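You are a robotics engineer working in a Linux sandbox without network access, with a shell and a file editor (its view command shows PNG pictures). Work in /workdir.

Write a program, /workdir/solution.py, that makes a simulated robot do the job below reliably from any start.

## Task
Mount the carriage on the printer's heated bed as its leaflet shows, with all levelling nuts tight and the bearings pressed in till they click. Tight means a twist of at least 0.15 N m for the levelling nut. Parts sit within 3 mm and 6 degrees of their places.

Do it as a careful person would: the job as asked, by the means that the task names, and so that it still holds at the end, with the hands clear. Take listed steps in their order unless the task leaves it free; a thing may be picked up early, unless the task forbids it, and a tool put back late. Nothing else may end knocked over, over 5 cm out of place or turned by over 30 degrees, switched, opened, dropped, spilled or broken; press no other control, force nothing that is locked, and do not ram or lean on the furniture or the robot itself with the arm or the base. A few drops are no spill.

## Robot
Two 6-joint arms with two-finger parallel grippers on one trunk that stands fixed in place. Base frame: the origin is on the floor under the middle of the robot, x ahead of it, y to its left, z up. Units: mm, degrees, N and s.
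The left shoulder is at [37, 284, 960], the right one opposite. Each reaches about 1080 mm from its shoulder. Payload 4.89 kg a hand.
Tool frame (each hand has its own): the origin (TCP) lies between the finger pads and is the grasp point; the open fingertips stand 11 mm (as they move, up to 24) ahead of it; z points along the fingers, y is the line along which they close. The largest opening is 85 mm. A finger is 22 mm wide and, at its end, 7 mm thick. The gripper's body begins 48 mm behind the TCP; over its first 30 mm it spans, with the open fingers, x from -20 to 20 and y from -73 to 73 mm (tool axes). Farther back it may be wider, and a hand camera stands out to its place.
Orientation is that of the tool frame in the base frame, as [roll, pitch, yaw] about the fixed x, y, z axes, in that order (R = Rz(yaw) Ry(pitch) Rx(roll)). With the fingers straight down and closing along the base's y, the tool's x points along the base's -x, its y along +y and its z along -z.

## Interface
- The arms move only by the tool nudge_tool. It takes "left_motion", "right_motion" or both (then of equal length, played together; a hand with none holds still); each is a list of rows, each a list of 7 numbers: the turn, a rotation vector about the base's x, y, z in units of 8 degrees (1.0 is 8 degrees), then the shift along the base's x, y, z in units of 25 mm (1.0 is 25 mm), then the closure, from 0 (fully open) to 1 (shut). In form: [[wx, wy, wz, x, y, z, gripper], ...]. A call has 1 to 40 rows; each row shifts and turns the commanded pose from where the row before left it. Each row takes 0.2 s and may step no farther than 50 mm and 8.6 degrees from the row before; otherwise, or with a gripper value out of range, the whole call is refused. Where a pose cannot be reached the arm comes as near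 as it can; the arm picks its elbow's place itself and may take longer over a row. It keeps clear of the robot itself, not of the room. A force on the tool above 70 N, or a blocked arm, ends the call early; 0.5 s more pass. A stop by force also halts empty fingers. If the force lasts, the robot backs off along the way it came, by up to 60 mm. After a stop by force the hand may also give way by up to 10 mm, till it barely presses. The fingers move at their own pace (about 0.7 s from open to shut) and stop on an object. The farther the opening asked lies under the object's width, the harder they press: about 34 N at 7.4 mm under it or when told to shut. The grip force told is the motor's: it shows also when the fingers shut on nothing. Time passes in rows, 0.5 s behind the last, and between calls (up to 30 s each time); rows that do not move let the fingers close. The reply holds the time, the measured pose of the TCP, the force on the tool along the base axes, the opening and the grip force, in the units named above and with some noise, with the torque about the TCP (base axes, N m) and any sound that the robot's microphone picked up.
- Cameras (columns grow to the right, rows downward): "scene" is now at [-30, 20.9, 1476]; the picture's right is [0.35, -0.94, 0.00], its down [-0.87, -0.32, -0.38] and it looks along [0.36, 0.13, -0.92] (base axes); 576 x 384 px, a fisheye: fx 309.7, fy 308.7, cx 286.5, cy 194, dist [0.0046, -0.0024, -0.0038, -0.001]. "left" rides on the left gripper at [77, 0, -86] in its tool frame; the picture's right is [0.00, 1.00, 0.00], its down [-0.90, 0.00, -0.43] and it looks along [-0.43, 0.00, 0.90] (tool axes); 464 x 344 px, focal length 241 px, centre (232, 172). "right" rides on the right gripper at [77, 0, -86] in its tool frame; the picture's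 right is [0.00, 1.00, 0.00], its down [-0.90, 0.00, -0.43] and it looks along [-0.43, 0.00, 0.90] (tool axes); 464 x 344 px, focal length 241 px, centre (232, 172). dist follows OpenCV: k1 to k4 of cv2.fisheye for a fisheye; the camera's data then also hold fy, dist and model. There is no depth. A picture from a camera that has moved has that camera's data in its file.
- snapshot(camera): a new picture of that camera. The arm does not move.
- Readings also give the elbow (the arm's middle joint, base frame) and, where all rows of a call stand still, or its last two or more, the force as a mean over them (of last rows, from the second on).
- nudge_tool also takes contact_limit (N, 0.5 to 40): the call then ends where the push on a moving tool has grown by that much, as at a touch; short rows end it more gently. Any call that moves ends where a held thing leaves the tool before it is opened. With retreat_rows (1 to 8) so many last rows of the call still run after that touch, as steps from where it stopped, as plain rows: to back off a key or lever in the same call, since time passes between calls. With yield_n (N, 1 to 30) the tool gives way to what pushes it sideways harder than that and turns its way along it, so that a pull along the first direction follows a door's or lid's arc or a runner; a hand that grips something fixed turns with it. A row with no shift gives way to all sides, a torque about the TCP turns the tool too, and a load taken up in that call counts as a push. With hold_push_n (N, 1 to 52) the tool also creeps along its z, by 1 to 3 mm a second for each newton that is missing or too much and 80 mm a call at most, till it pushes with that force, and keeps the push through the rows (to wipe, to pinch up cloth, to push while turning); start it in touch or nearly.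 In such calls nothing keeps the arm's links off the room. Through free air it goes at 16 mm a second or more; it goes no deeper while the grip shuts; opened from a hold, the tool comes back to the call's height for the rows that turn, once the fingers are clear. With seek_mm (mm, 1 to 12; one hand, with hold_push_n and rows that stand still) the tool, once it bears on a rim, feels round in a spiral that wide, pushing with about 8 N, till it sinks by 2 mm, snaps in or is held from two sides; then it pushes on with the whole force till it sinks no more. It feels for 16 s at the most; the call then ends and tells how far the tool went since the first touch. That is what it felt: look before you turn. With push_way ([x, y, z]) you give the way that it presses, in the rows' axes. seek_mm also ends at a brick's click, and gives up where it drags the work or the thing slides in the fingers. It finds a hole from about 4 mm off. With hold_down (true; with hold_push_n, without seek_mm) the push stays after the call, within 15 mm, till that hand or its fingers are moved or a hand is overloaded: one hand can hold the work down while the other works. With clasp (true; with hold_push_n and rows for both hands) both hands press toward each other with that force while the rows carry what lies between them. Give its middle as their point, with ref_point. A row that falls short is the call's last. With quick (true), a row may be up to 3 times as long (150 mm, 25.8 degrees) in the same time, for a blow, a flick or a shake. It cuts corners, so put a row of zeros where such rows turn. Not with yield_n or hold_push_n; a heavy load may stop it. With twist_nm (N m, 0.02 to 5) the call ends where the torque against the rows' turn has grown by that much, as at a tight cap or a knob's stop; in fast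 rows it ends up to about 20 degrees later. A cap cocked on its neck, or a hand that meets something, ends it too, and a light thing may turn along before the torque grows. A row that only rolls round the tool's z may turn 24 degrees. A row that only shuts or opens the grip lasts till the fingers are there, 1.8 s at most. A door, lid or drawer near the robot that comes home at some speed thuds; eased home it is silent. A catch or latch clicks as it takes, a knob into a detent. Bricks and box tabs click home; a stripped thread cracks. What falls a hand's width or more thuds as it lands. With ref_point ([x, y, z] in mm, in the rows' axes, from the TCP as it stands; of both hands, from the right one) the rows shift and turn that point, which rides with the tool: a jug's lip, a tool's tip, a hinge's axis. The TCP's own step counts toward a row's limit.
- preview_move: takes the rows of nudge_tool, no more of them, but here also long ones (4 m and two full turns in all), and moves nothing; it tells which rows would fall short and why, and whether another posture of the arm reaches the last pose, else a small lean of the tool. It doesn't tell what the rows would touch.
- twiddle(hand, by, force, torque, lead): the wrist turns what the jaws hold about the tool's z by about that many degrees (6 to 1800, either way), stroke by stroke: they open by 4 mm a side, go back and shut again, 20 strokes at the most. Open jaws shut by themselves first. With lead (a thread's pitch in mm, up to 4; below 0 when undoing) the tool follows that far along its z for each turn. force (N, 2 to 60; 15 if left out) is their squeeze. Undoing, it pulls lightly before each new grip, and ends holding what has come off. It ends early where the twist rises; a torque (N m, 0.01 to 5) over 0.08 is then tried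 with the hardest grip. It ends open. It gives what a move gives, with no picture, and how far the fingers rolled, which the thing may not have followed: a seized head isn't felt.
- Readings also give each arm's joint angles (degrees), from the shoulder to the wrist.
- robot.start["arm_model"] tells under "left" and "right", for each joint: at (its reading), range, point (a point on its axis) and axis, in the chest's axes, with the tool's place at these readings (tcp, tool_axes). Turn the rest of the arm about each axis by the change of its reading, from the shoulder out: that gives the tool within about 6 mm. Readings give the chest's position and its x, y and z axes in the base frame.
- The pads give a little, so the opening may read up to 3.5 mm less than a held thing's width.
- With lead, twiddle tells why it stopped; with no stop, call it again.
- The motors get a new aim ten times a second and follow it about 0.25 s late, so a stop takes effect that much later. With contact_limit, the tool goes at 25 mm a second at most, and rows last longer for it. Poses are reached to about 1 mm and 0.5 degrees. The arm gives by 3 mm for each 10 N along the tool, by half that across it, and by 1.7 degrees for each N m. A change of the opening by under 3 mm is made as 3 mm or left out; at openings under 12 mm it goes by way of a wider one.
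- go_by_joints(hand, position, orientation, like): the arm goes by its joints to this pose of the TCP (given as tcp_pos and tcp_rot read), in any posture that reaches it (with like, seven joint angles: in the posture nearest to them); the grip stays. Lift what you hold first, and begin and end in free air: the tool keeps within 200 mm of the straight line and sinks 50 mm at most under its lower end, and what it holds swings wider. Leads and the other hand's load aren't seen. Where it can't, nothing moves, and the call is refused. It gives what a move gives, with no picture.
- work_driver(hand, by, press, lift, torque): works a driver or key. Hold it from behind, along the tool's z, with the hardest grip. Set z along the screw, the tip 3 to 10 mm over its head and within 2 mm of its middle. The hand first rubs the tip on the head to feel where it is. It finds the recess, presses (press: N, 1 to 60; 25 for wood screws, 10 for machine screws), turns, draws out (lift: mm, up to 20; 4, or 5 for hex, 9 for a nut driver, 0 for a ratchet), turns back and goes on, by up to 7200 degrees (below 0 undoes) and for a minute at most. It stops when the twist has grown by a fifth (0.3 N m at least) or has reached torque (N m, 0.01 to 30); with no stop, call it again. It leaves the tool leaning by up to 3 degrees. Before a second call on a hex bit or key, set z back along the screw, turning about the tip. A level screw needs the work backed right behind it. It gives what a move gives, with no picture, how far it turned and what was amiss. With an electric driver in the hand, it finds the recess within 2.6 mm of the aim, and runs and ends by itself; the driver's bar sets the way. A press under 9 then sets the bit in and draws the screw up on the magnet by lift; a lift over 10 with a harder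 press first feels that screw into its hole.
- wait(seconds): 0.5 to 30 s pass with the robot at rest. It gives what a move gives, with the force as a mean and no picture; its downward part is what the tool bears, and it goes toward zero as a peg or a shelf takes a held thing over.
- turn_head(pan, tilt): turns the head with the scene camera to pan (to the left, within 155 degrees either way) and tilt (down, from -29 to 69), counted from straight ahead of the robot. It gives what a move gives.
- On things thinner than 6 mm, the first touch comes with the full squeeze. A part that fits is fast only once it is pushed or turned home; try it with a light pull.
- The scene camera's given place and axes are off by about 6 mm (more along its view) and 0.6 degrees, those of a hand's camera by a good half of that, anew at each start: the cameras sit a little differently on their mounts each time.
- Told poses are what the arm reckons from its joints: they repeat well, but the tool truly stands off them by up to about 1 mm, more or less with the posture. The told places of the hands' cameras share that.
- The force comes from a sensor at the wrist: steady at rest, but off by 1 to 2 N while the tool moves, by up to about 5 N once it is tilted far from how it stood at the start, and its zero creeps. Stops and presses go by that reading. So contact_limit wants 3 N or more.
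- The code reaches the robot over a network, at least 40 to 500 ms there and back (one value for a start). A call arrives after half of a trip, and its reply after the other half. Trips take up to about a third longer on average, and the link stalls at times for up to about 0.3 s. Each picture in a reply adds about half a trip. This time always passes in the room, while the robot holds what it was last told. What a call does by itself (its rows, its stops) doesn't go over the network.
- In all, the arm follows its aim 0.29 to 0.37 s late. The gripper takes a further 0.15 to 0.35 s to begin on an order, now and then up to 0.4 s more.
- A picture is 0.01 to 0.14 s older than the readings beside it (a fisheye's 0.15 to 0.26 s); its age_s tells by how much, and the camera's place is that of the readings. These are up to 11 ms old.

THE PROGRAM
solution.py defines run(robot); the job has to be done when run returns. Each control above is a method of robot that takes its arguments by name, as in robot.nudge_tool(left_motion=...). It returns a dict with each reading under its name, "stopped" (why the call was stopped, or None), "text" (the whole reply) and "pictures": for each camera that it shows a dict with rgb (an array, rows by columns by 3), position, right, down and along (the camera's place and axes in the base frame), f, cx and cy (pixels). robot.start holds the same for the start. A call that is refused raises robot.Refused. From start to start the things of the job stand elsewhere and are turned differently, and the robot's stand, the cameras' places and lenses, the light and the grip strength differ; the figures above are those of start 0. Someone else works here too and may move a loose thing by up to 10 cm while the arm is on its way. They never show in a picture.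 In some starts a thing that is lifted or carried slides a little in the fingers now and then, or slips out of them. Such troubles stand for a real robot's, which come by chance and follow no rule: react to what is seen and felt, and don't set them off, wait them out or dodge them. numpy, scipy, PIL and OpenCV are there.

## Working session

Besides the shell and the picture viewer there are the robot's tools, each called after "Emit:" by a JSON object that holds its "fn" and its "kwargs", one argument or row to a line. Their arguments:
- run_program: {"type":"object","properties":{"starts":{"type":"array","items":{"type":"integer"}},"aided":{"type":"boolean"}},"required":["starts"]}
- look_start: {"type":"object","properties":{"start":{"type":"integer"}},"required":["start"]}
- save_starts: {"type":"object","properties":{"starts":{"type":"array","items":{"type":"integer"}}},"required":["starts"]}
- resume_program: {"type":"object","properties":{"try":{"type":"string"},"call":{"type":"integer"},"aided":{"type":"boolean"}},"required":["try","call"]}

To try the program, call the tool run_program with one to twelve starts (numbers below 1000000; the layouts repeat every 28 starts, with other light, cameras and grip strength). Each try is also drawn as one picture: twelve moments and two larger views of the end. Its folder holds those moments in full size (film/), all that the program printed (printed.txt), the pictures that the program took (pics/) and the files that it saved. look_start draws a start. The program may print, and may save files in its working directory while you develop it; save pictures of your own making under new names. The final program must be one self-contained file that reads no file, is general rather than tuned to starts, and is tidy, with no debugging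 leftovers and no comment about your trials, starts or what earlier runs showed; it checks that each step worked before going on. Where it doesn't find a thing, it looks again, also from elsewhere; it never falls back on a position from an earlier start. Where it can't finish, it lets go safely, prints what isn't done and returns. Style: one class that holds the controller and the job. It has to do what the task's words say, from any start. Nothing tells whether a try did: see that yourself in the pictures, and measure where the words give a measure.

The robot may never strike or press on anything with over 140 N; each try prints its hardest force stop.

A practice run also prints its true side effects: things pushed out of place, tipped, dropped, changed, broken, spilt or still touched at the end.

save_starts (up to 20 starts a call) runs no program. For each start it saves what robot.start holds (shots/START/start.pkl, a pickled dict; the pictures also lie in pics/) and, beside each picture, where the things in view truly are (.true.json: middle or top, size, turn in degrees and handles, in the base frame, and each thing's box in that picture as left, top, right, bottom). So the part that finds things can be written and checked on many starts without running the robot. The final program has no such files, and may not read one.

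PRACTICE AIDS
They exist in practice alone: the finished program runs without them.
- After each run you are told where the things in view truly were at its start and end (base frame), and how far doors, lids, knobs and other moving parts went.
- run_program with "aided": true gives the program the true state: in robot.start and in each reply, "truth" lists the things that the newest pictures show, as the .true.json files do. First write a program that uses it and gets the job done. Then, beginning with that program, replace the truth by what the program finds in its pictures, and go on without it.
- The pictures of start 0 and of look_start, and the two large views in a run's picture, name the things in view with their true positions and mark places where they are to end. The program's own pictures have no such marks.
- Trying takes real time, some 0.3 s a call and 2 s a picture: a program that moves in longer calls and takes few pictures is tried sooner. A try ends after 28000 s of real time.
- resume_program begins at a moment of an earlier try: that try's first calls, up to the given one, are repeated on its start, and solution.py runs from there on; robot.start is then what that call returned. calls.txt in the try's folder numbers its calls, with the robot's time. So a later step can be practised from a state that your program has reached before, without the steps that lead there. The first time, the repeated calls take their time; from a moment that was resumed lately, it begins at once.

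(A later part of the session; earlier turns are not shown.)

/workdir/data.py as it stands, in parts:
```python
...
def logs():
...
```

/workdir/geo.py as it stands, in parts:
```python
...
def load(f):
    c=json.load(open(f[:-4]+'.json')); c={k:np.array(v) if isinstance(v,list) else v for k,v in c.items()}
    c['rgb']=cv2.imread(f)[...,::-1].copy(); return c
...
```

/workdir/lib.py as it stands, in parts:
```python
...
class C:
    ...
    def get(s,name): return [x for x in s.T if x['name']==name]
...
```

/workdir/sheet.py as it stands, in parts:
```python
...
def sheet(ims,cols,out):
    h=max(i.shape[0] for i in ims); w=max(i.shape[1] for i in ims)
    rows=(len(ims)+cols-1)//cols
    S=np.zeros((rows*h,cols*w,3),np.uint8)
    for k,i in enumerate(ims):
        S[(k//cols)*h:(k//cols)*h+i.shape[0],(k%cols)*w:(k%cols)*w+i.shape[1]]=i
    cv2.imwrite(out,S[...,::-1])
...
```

View /workdir/v.png

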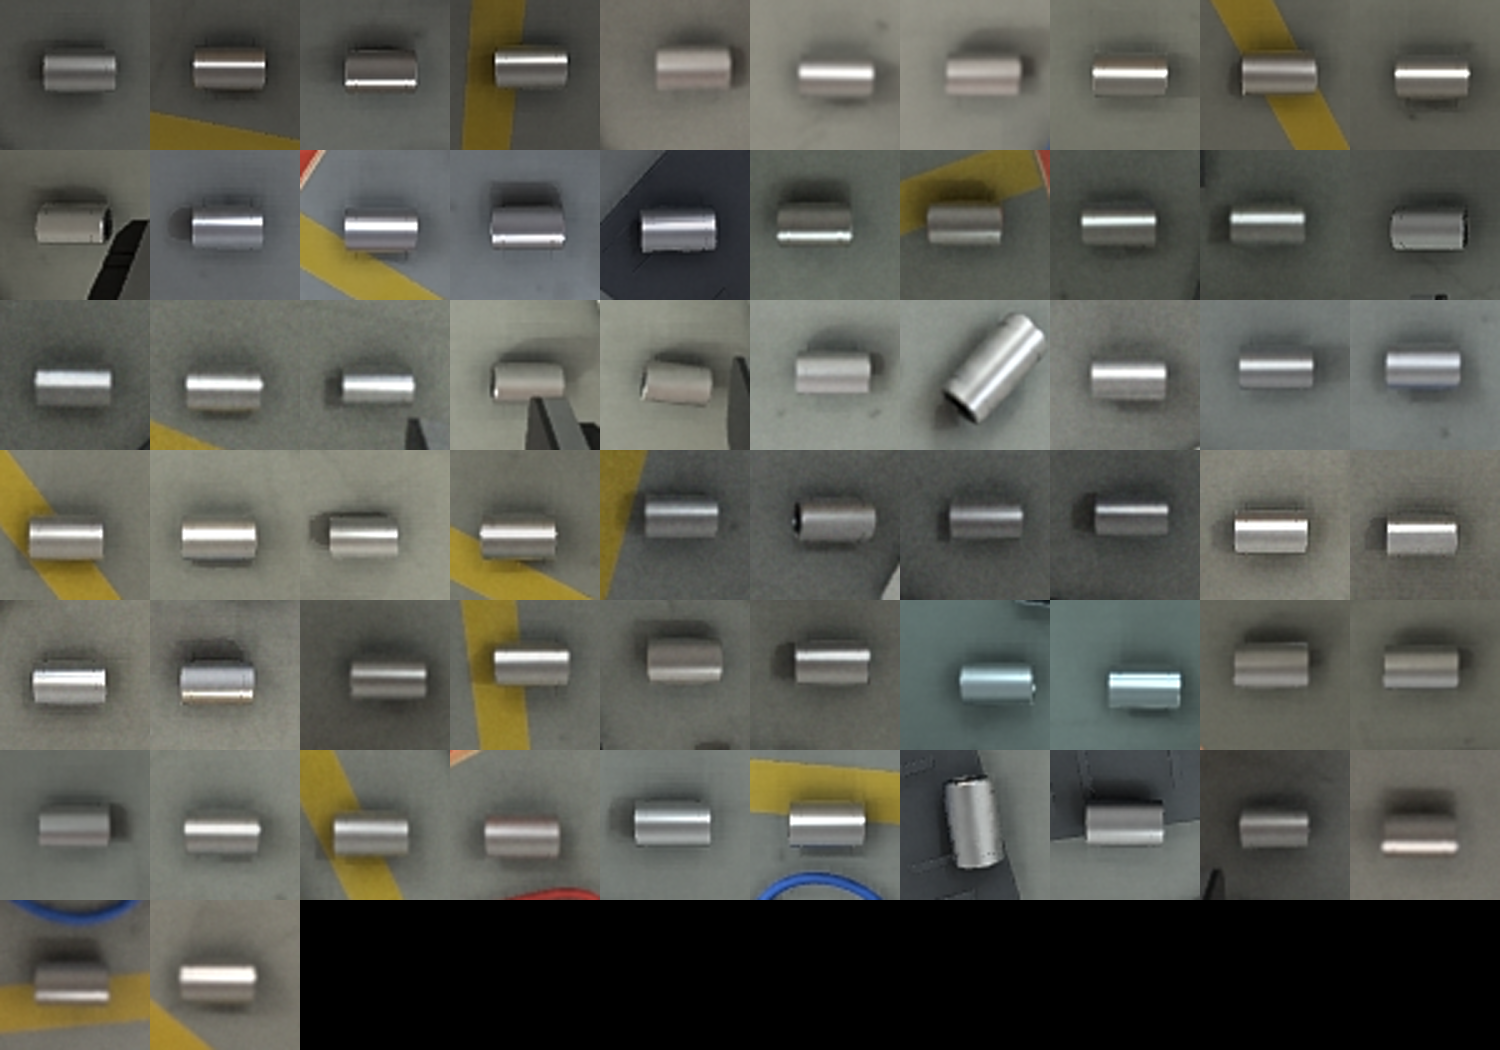

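```bash
cd /workdir && ls && cat lib.py && cat geo.py && cat data.py && cat sh.py sheet.py
```

```text
data.py
geo.py
lib.py
pics
prog.py
reach.py
runs
sh.py
sheet.py
shots
solution.py
start0
summ.py
v.png
v1.png
v2.png
v3.png
import numpy as np, json
from scipy.spatial.transform import Rotation as Rot
DOWN=np.diag([-1.,1.,-1.])
def Rz(a): return Rot.from_euler('z',a,degrees=True).as_matrix()
def Ry(a): return Rot.from_euler('y',a,degrees=True).as_matrix()
def Rx(a): return Rot.from_euler('x',a,degrees=True).as_matrix()
class C:
    def __init__(s,robot):
        s.r=robot; s.last=robot.start; s.grip={h:1-s.last[h+'_grip_width']/85 for h in('left','right')}
        s.grip={h:float(np.clip(g,0,1)) for h,g in s.grip.items()}
        s.cmd={h:s.pose(h) for h in s.grip}; s.T=s.last.get('truth',[])
    def pose(s,h):
        return np.array(s.last[h+'_tcp_pos'],float),Rot.from_euler('xyz',s.last[h+'_tcp_rot'],degrees=True).as_matrix()
    def pr(s,tag,h):
        l=s.last; t=l['text'].split('head pan')[-1].split('\n',1)
        print(tag,l['time'],l[h+'_tcp_pos'],l[h+'_tcp_rot'],'F',l[h+'_force'],'T',l[h+'_wrist_torque'],'w',l[h+'_grip_width'],l[h+'_finger_force'],'|',t[1][:330] if len(t)>1 else '', [x for x in l['text'].split('\n') if 'sound' in x or 'heard' in x])
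    def move(s,h,p=None,R=None,step=40,w=None,turn=8,fix=True,**k):
        p0,R0=s.cmd[h]
        p=p0 if p is None else np.array(p,float); R=R0 if R is None else R
        v=Rot.from_matrix(R@R0.T).as_rotvec(degrees=True); d=p-p0
        n=max(1,int(np.ceil(max(np.linalg.norm(d)/step,np.linalg.norm(v)/turn))))
        if w is not None: s.grip[h]=1-w/85
        rows=[list(v/n/8)+list(d/n/25)+[s.grip[h]] for _ in range(n)]
        s.cmd[h]=(p,R)
        for i in range(0,len(rows),40):
            s.last=s.r.nudge_tool(**{h+'_motion':rows[i:i+40]},**k)
            if s.last['stopped']:
                q=s.pose(h)[0]; t=(q-p0)@d/max(d@d,1e-9)
                s.cmd[h]=s.pose(h); return s.last
        q,Q=s.pose(h)
        if not k and np.linalg.norm(q-p)>1.5 and fix:
            s.cmd[h]=(q,R); return s.move(h,p,R,fix=False)
        return s.last
    def z(s,h,z,**k):
        p=s.cmd[h][0].copy(); p[2]=z; return s.move(h,p,**k)
    def snap(s,h):
        r=s.r.snapshot(camera=h); s.T=r.get('truth',s.T); return r['pictures'][h]
    def get(s,name): return [x for x in s.T if x['name']==name]
    def show(s,name): print(name,[(x['centre'],x['yaw'],x['tilt']) for x in s.get(name)])
import json,numpy as np,cv2
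def load(f):
    c=json.load(open(f[:-4]+'.json')); c={k:np.array(v) if isinstance(v,list) else v for k,v in c.items()}
    c['rgb']=cv2.imread(f)[...,::-1].copy(); return c
def ray(c,u,v):
    d=c['right']*(u-c['cx'])/c['f']+c['down']*(v-c['cy'])/c['f']+c['along']; return d/np.linalg.norm(d)
def hit(c,u,v,z):
    d=ray(c,u,v); return c['position']+d*(z-c['position'][2])/d[2]
def proj(c,P):
    q=np.asarray(P)-c['position']; z=q@c['along']
    return np.stack([c['cx']+c['f']*(q@c['right'])/z,c['cy']+c['f']*(q@c['down'])/z],-1)
def ortho(c,ctr,yaw,z,hw,hh,s):
    a=np.radians(yaw); ex=np.array([np.cos(a),np.sin(a),0]); ey=np.array([-np.sin(a),np.cos(a),0])
    X,Y=np.meshgrid(np.arange(-hw*s,hw*s+1)/s,-np.arange(-hh*s,hh*s+1)/s)
    P=np.array([ctr[0],ctr[1],z])+X[...,None]*ex+Y[...,None]*ey
    uv=proj(c,P).astype(np.float32)
    return cv2.remap(c['rgb'],uv[...,0],uv[...,1],cv2.INTER_CUBIC)
def tri(obs):
    A=np.zeros((3,3));b=np.zeros(3)
    for c,u,v in obs:
        d=ray(c,u,v);M=np.eye(3)-np.outer(d,d);A+=M;b+=M@c['position']
    return np.linalg.solve(A,b)
import pickle,glob,json,numpy as np
def logs():
    out={}
    for f in sorted(glob.glob('runs/01[34]_start*/log.pkl')):
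        s=int(f.split('start')[1].split('/')[0]); L=pickle.load(open(f,'rb'))
        T=[]
        for x in L:
            for t in x['truth']:
                if not any(t['name']==u['name'] and np.linalg.norm(np.subtract(t['centre'],u['centre']))<5 for u in T): T.append(t)
        out[s]=(L,T)
    return out
import sys,cv2,numpy as np
from sheet import sheet
# usage: sh.py cols scale files...
cols=int(sys.argv[1]); sc=float(sys.argv[2])
ims=[]
for f in sys.argv[3:]:
    im=cv2.imread(f)[...,::-1]
    im=cv2.resize(im,None,fx=sc,fy=sc,interpolation=cv2.INTER_CUBIC if sc>1 else cv2.INTER_AREA)
    cv2.putText(im,f.split('/')[-1][:-4],(3,14),0,0.5,(255,255,0),1)
    ims.append(im)
sheet(ims,cols,'v.png')
import pickle,numpy as np,cv2,sys
def sheet(ims,cols,out):
    h=max(i.shape[0] for i in ims); w=max(i.shape[1] for i in ims)
    rows=(len(ims)+cols-1)//cols
    S=np.zeros((rows*h,cols*w,3),np.uint8)
    for k,i in enumerate(ims):
        S[(k//cols)*h:(k//cols)*h+i.shape[0],(k%cols)*w:(k%cols)*w+i.shape[1]]=i
    cv2.imwrite(out,S[...,::-1])
if __name__=='__main__':
    ims=[]
    for s in [2,5,8,9,13,14,16,18,20]:
        d=pickle.load(open(f'shots/{s}/start.pkl','rb'))
        im=d['pictures']['scene']['rgb'].copy()
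        cv2.putText(im,str(s),(5,20),0,0.7,(255,255,0),2)
        ims.append(im)
    sheet(ims,3,'v.png')
```

```bash
cd /workdir && cat prog.py && ls runs && ls shots/0 shots/0/pics && cat shots/0/pics/*scene*.true.json | head -60
```

```text
import pickle
def ik(h,p,R):
    base=np.array([60,420 if h=='left' else -420,960.]); side=-134 if h=='left' else 134
    W=np.array(p)-242*R[:,2]-base
    phi=np.arctan2(W[1],W[0])-np.arcsin(side/np.hypot(W[0],W[1]))
    u=np.array([np.cos(phi),np.sin(phi),0]); n=np.array([-u[1],u[0],0])
    a=np.cross(R[:,2],n); a/=np.linalg.norm(a)
    W1=W-100*a
    return np.hypot(W1@u,W1[2]),np.degrees(phi)
def run(robot):
    c=C(robot); log=[]
    def snap(h,tag):
        r=robot.snapshot(camera=h); c.T=r['truth']; 
        log.append(dict(tag=tag,hand=h,pic=r['pictures'][h],truth=c.T,pose=c.pose(h) if h!='scene' else None,w=c.last.get(h+'_grip_width')))
    def both(pl,pr):
        d={'left':np.array(pl)-c.cmd['left'][0],'right':np.array(pr)-c.cmd['right'][0]}
        n=int(max(np.linalg.norm(v) for v in d.values())/48)+1
        c.last=robot.nudge_tool(**{h+'_motion':[[0,0,0,*(v/n/25),0]]*n for h,v in d.items()})
        for h in d: c.cmd[h]=(c.cmd[h][0]+d[h],c.cmd[h][1])
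    def go(h,p,R,w=None):
        p=np.array(p,float); b=np.array([60,420 if h=='left' else -420,p[2]])
        while ik(h,p,R)[0]>805: p-=5*(p-b)/np.linalg.norm(p-b)
        c.move(h,p,R,step=48,turn=8.5,w=w)
    both([430,230,1090],[430,-230,1090]); snap('left','A'); snap('right','A')
    both([680,170,1090],[700,-260,1090]); snap('left','B'); snap('right','B')
    both([380,400,1020],[380,-400,1020])
    c.last=robot.turn_head(pan=0,tilt=45); snap('scene','S')
    T=c.T; bed=c.get('heated bed')[0]; car=c.get('bed carriage')[0]
    B=np.array(bed['centre'])*[1,1,0]; ty=45 if B[0]<725 else 0
    for h,dys in (('left',(280,20)),('right',(-290,))):
        for dy in dys:
            for dx in ((-150,70) if dy!=20 else (70,-150)):
                go(h,B+Rz(ty)@[dx+40,dy,0]+[0,0,930],Rz(ty)@DOWN,85); snap(h,'fine')
        phi=ik(h,B+[0,0,900],DOWN)[1]
        for yaw in (-80,0,80):
            go(h,B+[0,0,900],Rz(phi+yaw)@DOWN); snap(h,'cal')
        go(h,c.cmd[h][0],Rz(phi)@DOWN)
        for x in T:
            if x['name'] in('linear bearing','levelling nut','silicone spacer','bed carriage'):
                p=np.array(x['centre'])*[1,1,0]+[0,0,850]
                mine=(p[1]>B[1]-40)==(h=='left')
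                if not mine or (x['name'][:3] in ('lev','sil') and (p[0]+p[1])%3): continue
                y=ik(h,p,DOWN)[1]
                if x['name'][:3] in('lin','bed'): y+=(x['yaw']+(90 if x['name'][0]=='l' else 0)-y+90)%180-90
                go(h,p,Rz(y)@DOWN,45); snap(h,x['name'])
        go(h,[380,400 if h=='left' else -400,1020],DOWN)
    pickle.dump(log,open('log.pkl','wb'))
002_start1
004_start8
005_start8
006_start8
007_start8
008_start8
009_start8
010_start8
011_start8
012_start8
013_start41
013_start42
013_start44
013_start48
014_start28
014_start29
014_start33
014_start36
014_start37
014_start46
014_start47
014_start50
014_start51
014_start53
014_start54
014_start55
shots/0:
pics
start.pkl

shots/0/pics:
000_left.json
000_left.png
000_left.true.json
000_right.json
000_right.png
000_right.true.json
000_scene.json
000_scene.png
000_scene.true.json
{"time_s": 0.0, "things": [{"name": "heated bed", "centre": [827.0, 11.0, 759.0], "size": [200.0, 180.0, 39.0], "yaw": -87.0, "tilt": 0, "foot_top_z": [740.0, 779.0], "box": [343, 38, 410, 91]}, {"name": "bed carriage", "centre": [833.0, 268.0, 763.0], "size": [182.0, 152.0, 22.0], "yaw": 4.0, "tilt": 0, "foot_top_z": [752.0, 774.0], "box": [280, 23, 335, 62]}, {"name": "silicone spacer", "centre": [706.0, -27.0, 749.0], "size": [16.0, 16.0, 18.0], "yaw": -150.0, "tilt": 0, "foot_top_z": [740.0, 758.0]}, {"name": "silicone spacer", "centre": [638.0, 201.0, 749.0], "size": [16.0, 16.0, 18.0], "yaw": -64.0, "tilt": 0, "foot_top_z": [740.0, 758.0]}, {"name": "silicone spacer", "centre": [696.0, 113.0, 749.0], "size": [16.0, 16.0, 18.0], "yaw": 33.0, "tilt": 0, "foot_top_z": [740.0, 758.0]}, {"name": "silicone spacer", "centre": [710.0, -280.0, 749.0], "size": [16.0, 16.0, 18.0], "yaw": 37.0, "tilt": 0, "foot_top_z":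 [740.0, 758.0]}, {"name": "levelling nut", "centre": [675.0, -89.0, 747.0], "size": [34.0, 34.0, 14.0], "yaw": 10.0, "tilt": 0, "foot_top_z": [740.0, 754.0], "box": [393, 98, 404, 108]}, {"name": "linear bearing", "centre": [646.0, -190.0, 747.0], "size": [24.0, 15.0, 15.0], "yaw": 7.0, "tilt": 0, "foot_top_z": [740.0, 755.0]}, {"name": "levelling nut", "centre": [723.0, -229.0, 747.0], "size": [34.0, 34.0, 14.0], "yaw": 131.0, "tilt": 0, "foot_top_z": [740.0, 754.0], "box": [435, 103, 445, 113]}, {"name": "linear bearing", "centre": [625.0, -293.0, 747.0], "size": [24.0, 15.0, 15.0], "yaw": 160.0, "tilt": 0, "foot_top_z": [740.0, 755.0]}, {"name": "levelling nut", "centre": [785.0, -171.0, 747.0], "size": [34.0, 34.0, 14.0], "yaw": 105.0, "tilt": 0, "foot_top_z": [740.0, 754.0], "box": [420, 84, 431, 93]}, {"name": "linear bearing", "centre": [790.0, -221.0, 747.0], "size": [24.0, 15.0, 15.0], "yaw": 13.0, "tilt": 0, "foot_top_z": [740.0, 755.0]}, {"name": "levelling nut", "centre": [885.0, -299.0, 747.0], "size": [34.0, 34.0, 14.0], "yaw": 125.0, "tilt": 0, "foot_top_z": [740.0, 754.0], "box": [455, 79, 465, 89]}, {"name": "linear bearing", "centre": [907.0, -132.0, 747.0], "size": [24.0, 15.0, 15.0], "yaw": -88.0, "tilt": 0, "foot_top_z": [740.0, 755.0]}, {"name": "carriage rest", "centre": [833.0, 268.0, 746.0], "size": [156.0, 74.0, 12.0], "yaw": 4.0, "tilt": 0, "foot_top_z": [740.0, 752.0]}, {"name": "red lead", "centre": [680.0, -417.0, 742.0], "corners": [[660.0, -342.0, 742.0], [657.0, -511.0, 746.0], [703.0, -511.0, 746.0], [706.0, -349.0, 742.0]], "top_z": 746.0, "box": [466, 124, 510, 155]}]}
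```

```bash
cd /workdir && cat > t1.py <<'E'
from data import *
from sheet import sheet
import cv2,sys
D=logs()
print(list(D))
for s in [int(a) for a in sys.argv[1:]]:
    L,T=D[s]
    ims=[]
    for x in L:
        if x['tag'] in('A','B','fine'):
            im=x['pic']['rgb'].copy(); cv2.putText(im,x['tag']+x['hand'][0],(3,14),0,0.5,(255,255,0),1); ims.append(im)
    sheet(ims,4,'v.png')
    for t in T: print(t['name'],t['centre'],t.get('yaw'),t.get('size'))
E
python t1.py 28
```

```text
[41, 42, 44, 48, 28, 29, 33, 36, 37, 46, 47, 50, 51, 53, 54, 55]
heated bed [827.0, 11.0, 759.0] -87.0 [200.0, 180.0, 39.0]
bed carriage [833.0, 268.0, 763.0] 4.0 [182.0, 152.0, 22.0]
silicone spacer [706.0, -27.0, 749.0] -150.0 [16.0, 16.0, 18.0]
silicone spacer [638.0, 201.0, 749.0] -64.0 [16.0, 16.0, 18.0]
silicone spacer [696.0, 113.0, 749.0] 33.0 [16.0, 16.0, 18.0]
silicone spacer [710.0, -280.0, 749.0] 37.0 [16.0, 16.0, 18.0]
levelling nut [675.0, -89.0, 747.0] 10.0 [34.0, 34.0, 14.0]
linear bearing [646.0, -190.0, 747.0] 7.0 [24.0, 15.0, 15.0]
levelling nut [723.0, -229.0, 747.0] 131.0 [34.0, 34.0, 14.0]
linear bearing [625.0, -293.0, 747.0] 160.0 [24.0, 15.0, 15.0]
levelling nut [785.0, -171.0, 747.0] 105.0 [34.0, 34.0, 14.0]
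linear bearing [790.0, -221.0, 747.0] 13.0 [24.0, 15.0, 15.0]
levelling nut [885.0, -299.0, 747.0] 125.0 [34.0, 34.0, 14.0]
linear bearing [907.0, -132.0, 747.0] -88.0 [24.0, 15.0, 15.0]
red lead [680.0, -417.0, 742.0] None None
blue lead [770.0, -417.0, 742.0] None None
red plug [657.0, -532.0, 746.0] -180.0 [16.0, 13.0, 45.0]
printer bed leaflet [1069.0, -53.0, 873.0] -96.0 [420.0, 193.0, 265.0]
carriage rest [833.0, 268.0, 746.0] 4.0 [156.0, 74.0, 12.0]
bearing rack [860.0, -205.0, 743.0] -90.0 [104.0, 72.0, 6.0]
red plug [703.0, -532.0, 746.0] 180.0 [16.0, 13.0, 45.0]
blue plug [747.0, -532.0, 746.0] -180.0 [16.0, 13.0, 45.0]
wiring chart [1064.0, -580.0, 873.0] -90.0 [420.0, 193.0, 265.0]
blue plug [793.0, -532.0, 746.0] 180.0 [16.0, 13.0, 45.0]
green plug [793.0, -627.0, 746.0] 0.0 [16.0, 13.0, 45.0]
```

View /workdir/v.png

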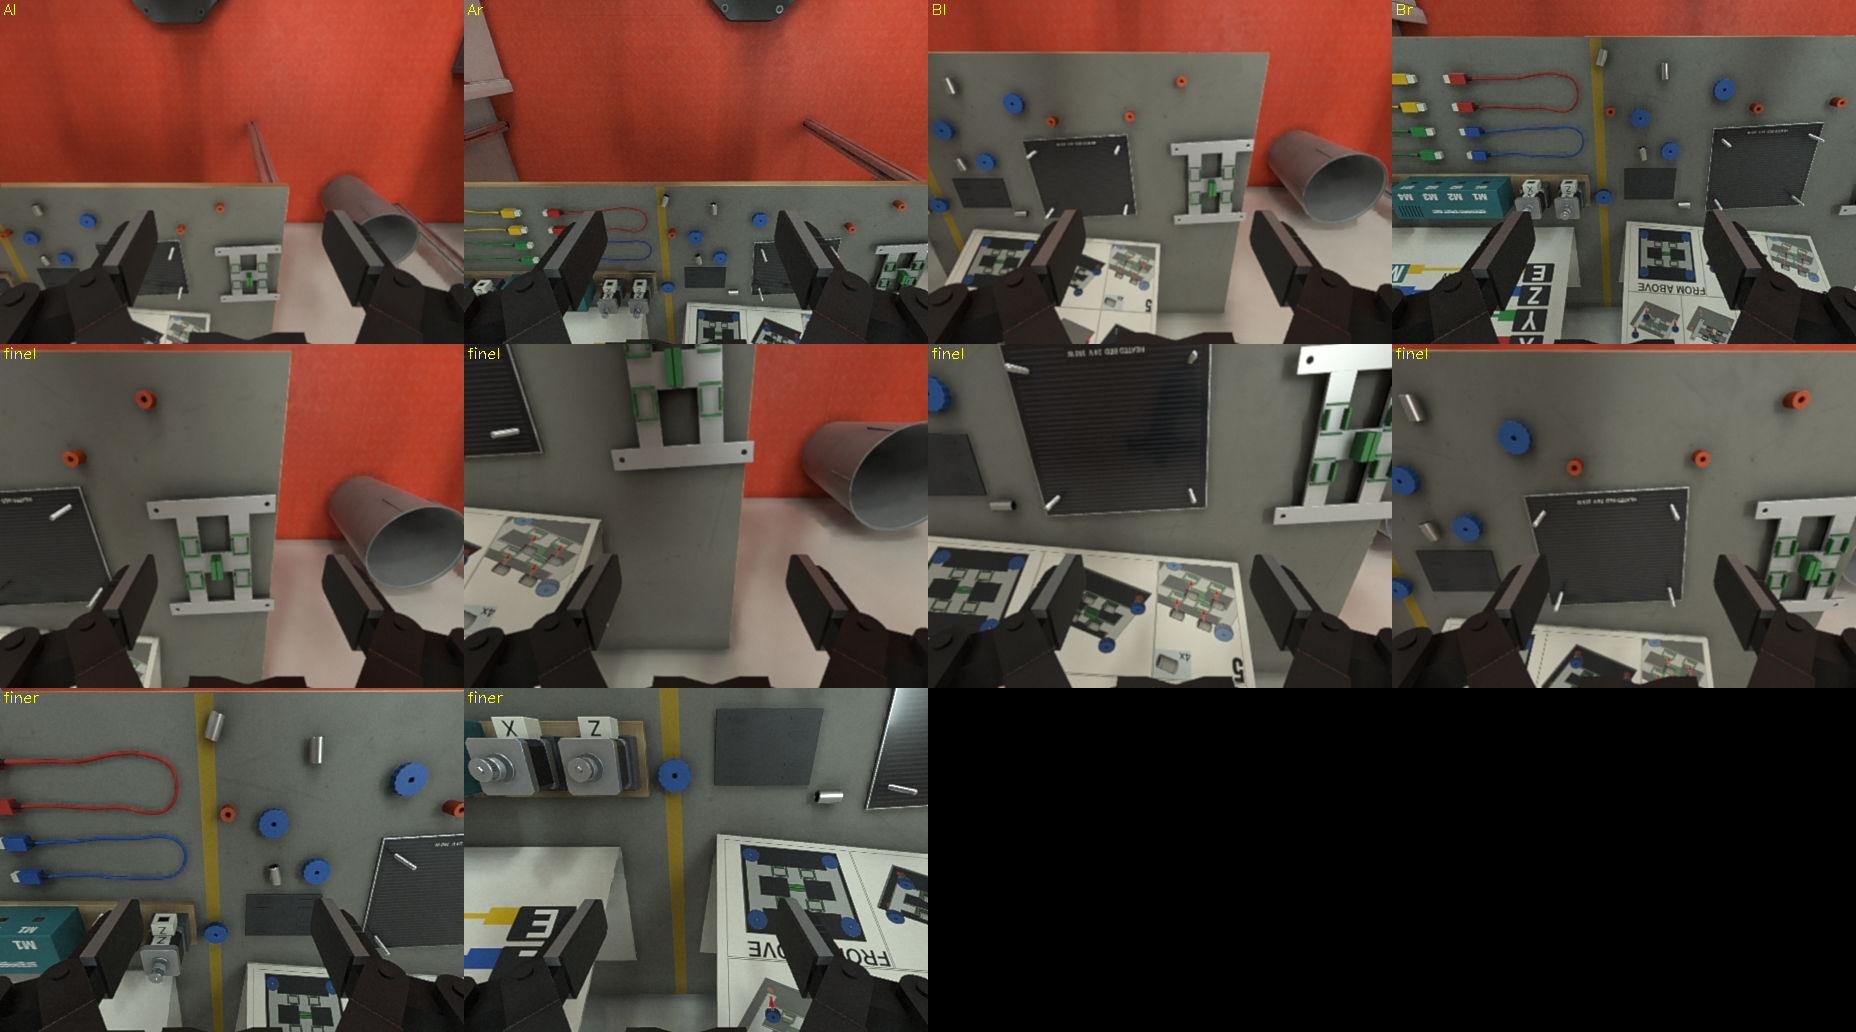

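```bash
cd /workdir && cat summ.py reach.py | head -70; cat > t2.py <<'E'
import json,glob,numpy as np,cv2
from sheet import sheet
from data import logs
def truth(s):
    T=[]
    for f in glob.glob(f'shots/{s}/pics/*.true.json'):
        for t in json.load(open(f))['things']:
            if not any(t['name']==u['name'] and np.linalg.norm(np.subtract(t['centre'],u['centre']))<5 for u in T): T.append(t)
    return T
if __name__=='__main__':
  D=logs()
  ims=[]
  for s in range(28):
    T=truth(s)
    for k,(L,TT) in D.items():
        if k%28==s: T=TT
    im=np.full((330,420,3),255,np.uint8); sc=0.35
    P=lambda x,y:(int(210-y*sc),int(320-(x-280)*sc))
    for y in(420,-420): cv2.circle(im,P(60,y),int(905*sc),(200,200,255),1)
    cnt={}
    for t in T:
        c=t['centre']; n=t['name']; cnt[n]=cnt.get(n,0)+1
        col={'silicone spacer':(255,100,0),'levelling nut':(0,0,255),'linear bearing':(0,150,150)}.get(n)
        if col: cv2.circle(im,P(*c[:2]),int(t['size'][0]/2*sc+1),col,-1)
        elif t.get('size'):
            a=np.radians(t['yaw']); R=np.array([[np.cos(a),-np.sin(a)],[np.sin(a),np.cos(a)]])
            q=[P(*(c[:2]+R@(np.array(t['size'][:2])/2*k))) for k in([1,1],[1,-1],[-1,-1],[-1,1])]
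            cv2.polylines(im,[np.array(q)],True,(0,0,0) if n=='heated bed' else (0,160,0) if n=='bed carriage' else (150,150,150),1)
    cv2.putText(im,f"{s} {cnt.get('silicone spacer')}{cnt.get('levelling nut')}{cnt.get('linear bearing')}",(3,14),0,0.5,(0,0,0),1)
    cv2.rectangle(im,(0,0),(419,329),(0,0,0),1)
    ims.append(im)
  sheet(ims[:16],4,'v.png'); sheet(ims[16:],4,'v1.png')
E
python t2.py
```

```text
import json,pickle,numpy as np
for s in range(28):
    d=pickle.load(open(f'shots/{s}/start.pkl','rb'))
    t=json.load(open(f'shots/{s}/pics/000_scene.true.json'))['things']
    print(s,'L',d['left_tcp_pos'],'R',d['right_tcp_pos'],d['head pan, tilt'])
    by={}
    for x in t: by.setdefault(x['name'],[]).append(x)
    for n,xs in by.items():
        if n in('heated bed','bed carriage','carriage rest'):
            print('   ',n,[(x['centre'],x['size'],x['yaw']) for x in xs])
        else:
            print('   ',n,[tuple(int(v) for v in x['centre']) for x in xs], xs[0].get('size'))
import json,numpy as np
B={'L':np.array([60,420]),'R':np.array([60,-420])}
def d(p): return tuple(int(np.linalg.norm(np.array(p[:2])-b)) for b in B.values())
for s in range(28):
    t=json.load(open(f'shots/{s}/pics/000_scene.true.json'))['things']
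    g=lambda n:[x for x in t if x['name']==n]
    b=g('heated bed')[0]; a=np.radians(b['yaw']); R=np.array([[np.cos(a),-np.sin(a)],[np.sin(a),np.cos(a)]])
    sc=[np.array(b['centre'][:2])+R@[i*80,j*65] for i in(1,-1) for j in(1,-1)]
    print(s,'screws',sorted(min(d(p)) for p in sc),'bed',d(b['centre']),'car',d(g('bed carriage')[0]['centre']),'sp',sorted(min(d(x['centre'])) for x in g('silicone spacer')),'nut',sorted(min(d(x['centre'])) for x in g('levelling nut')),'br',sorted(min(d(x['centre'])) for x in g('linear bearing')), set(x.get('tilt') for x in t))
```

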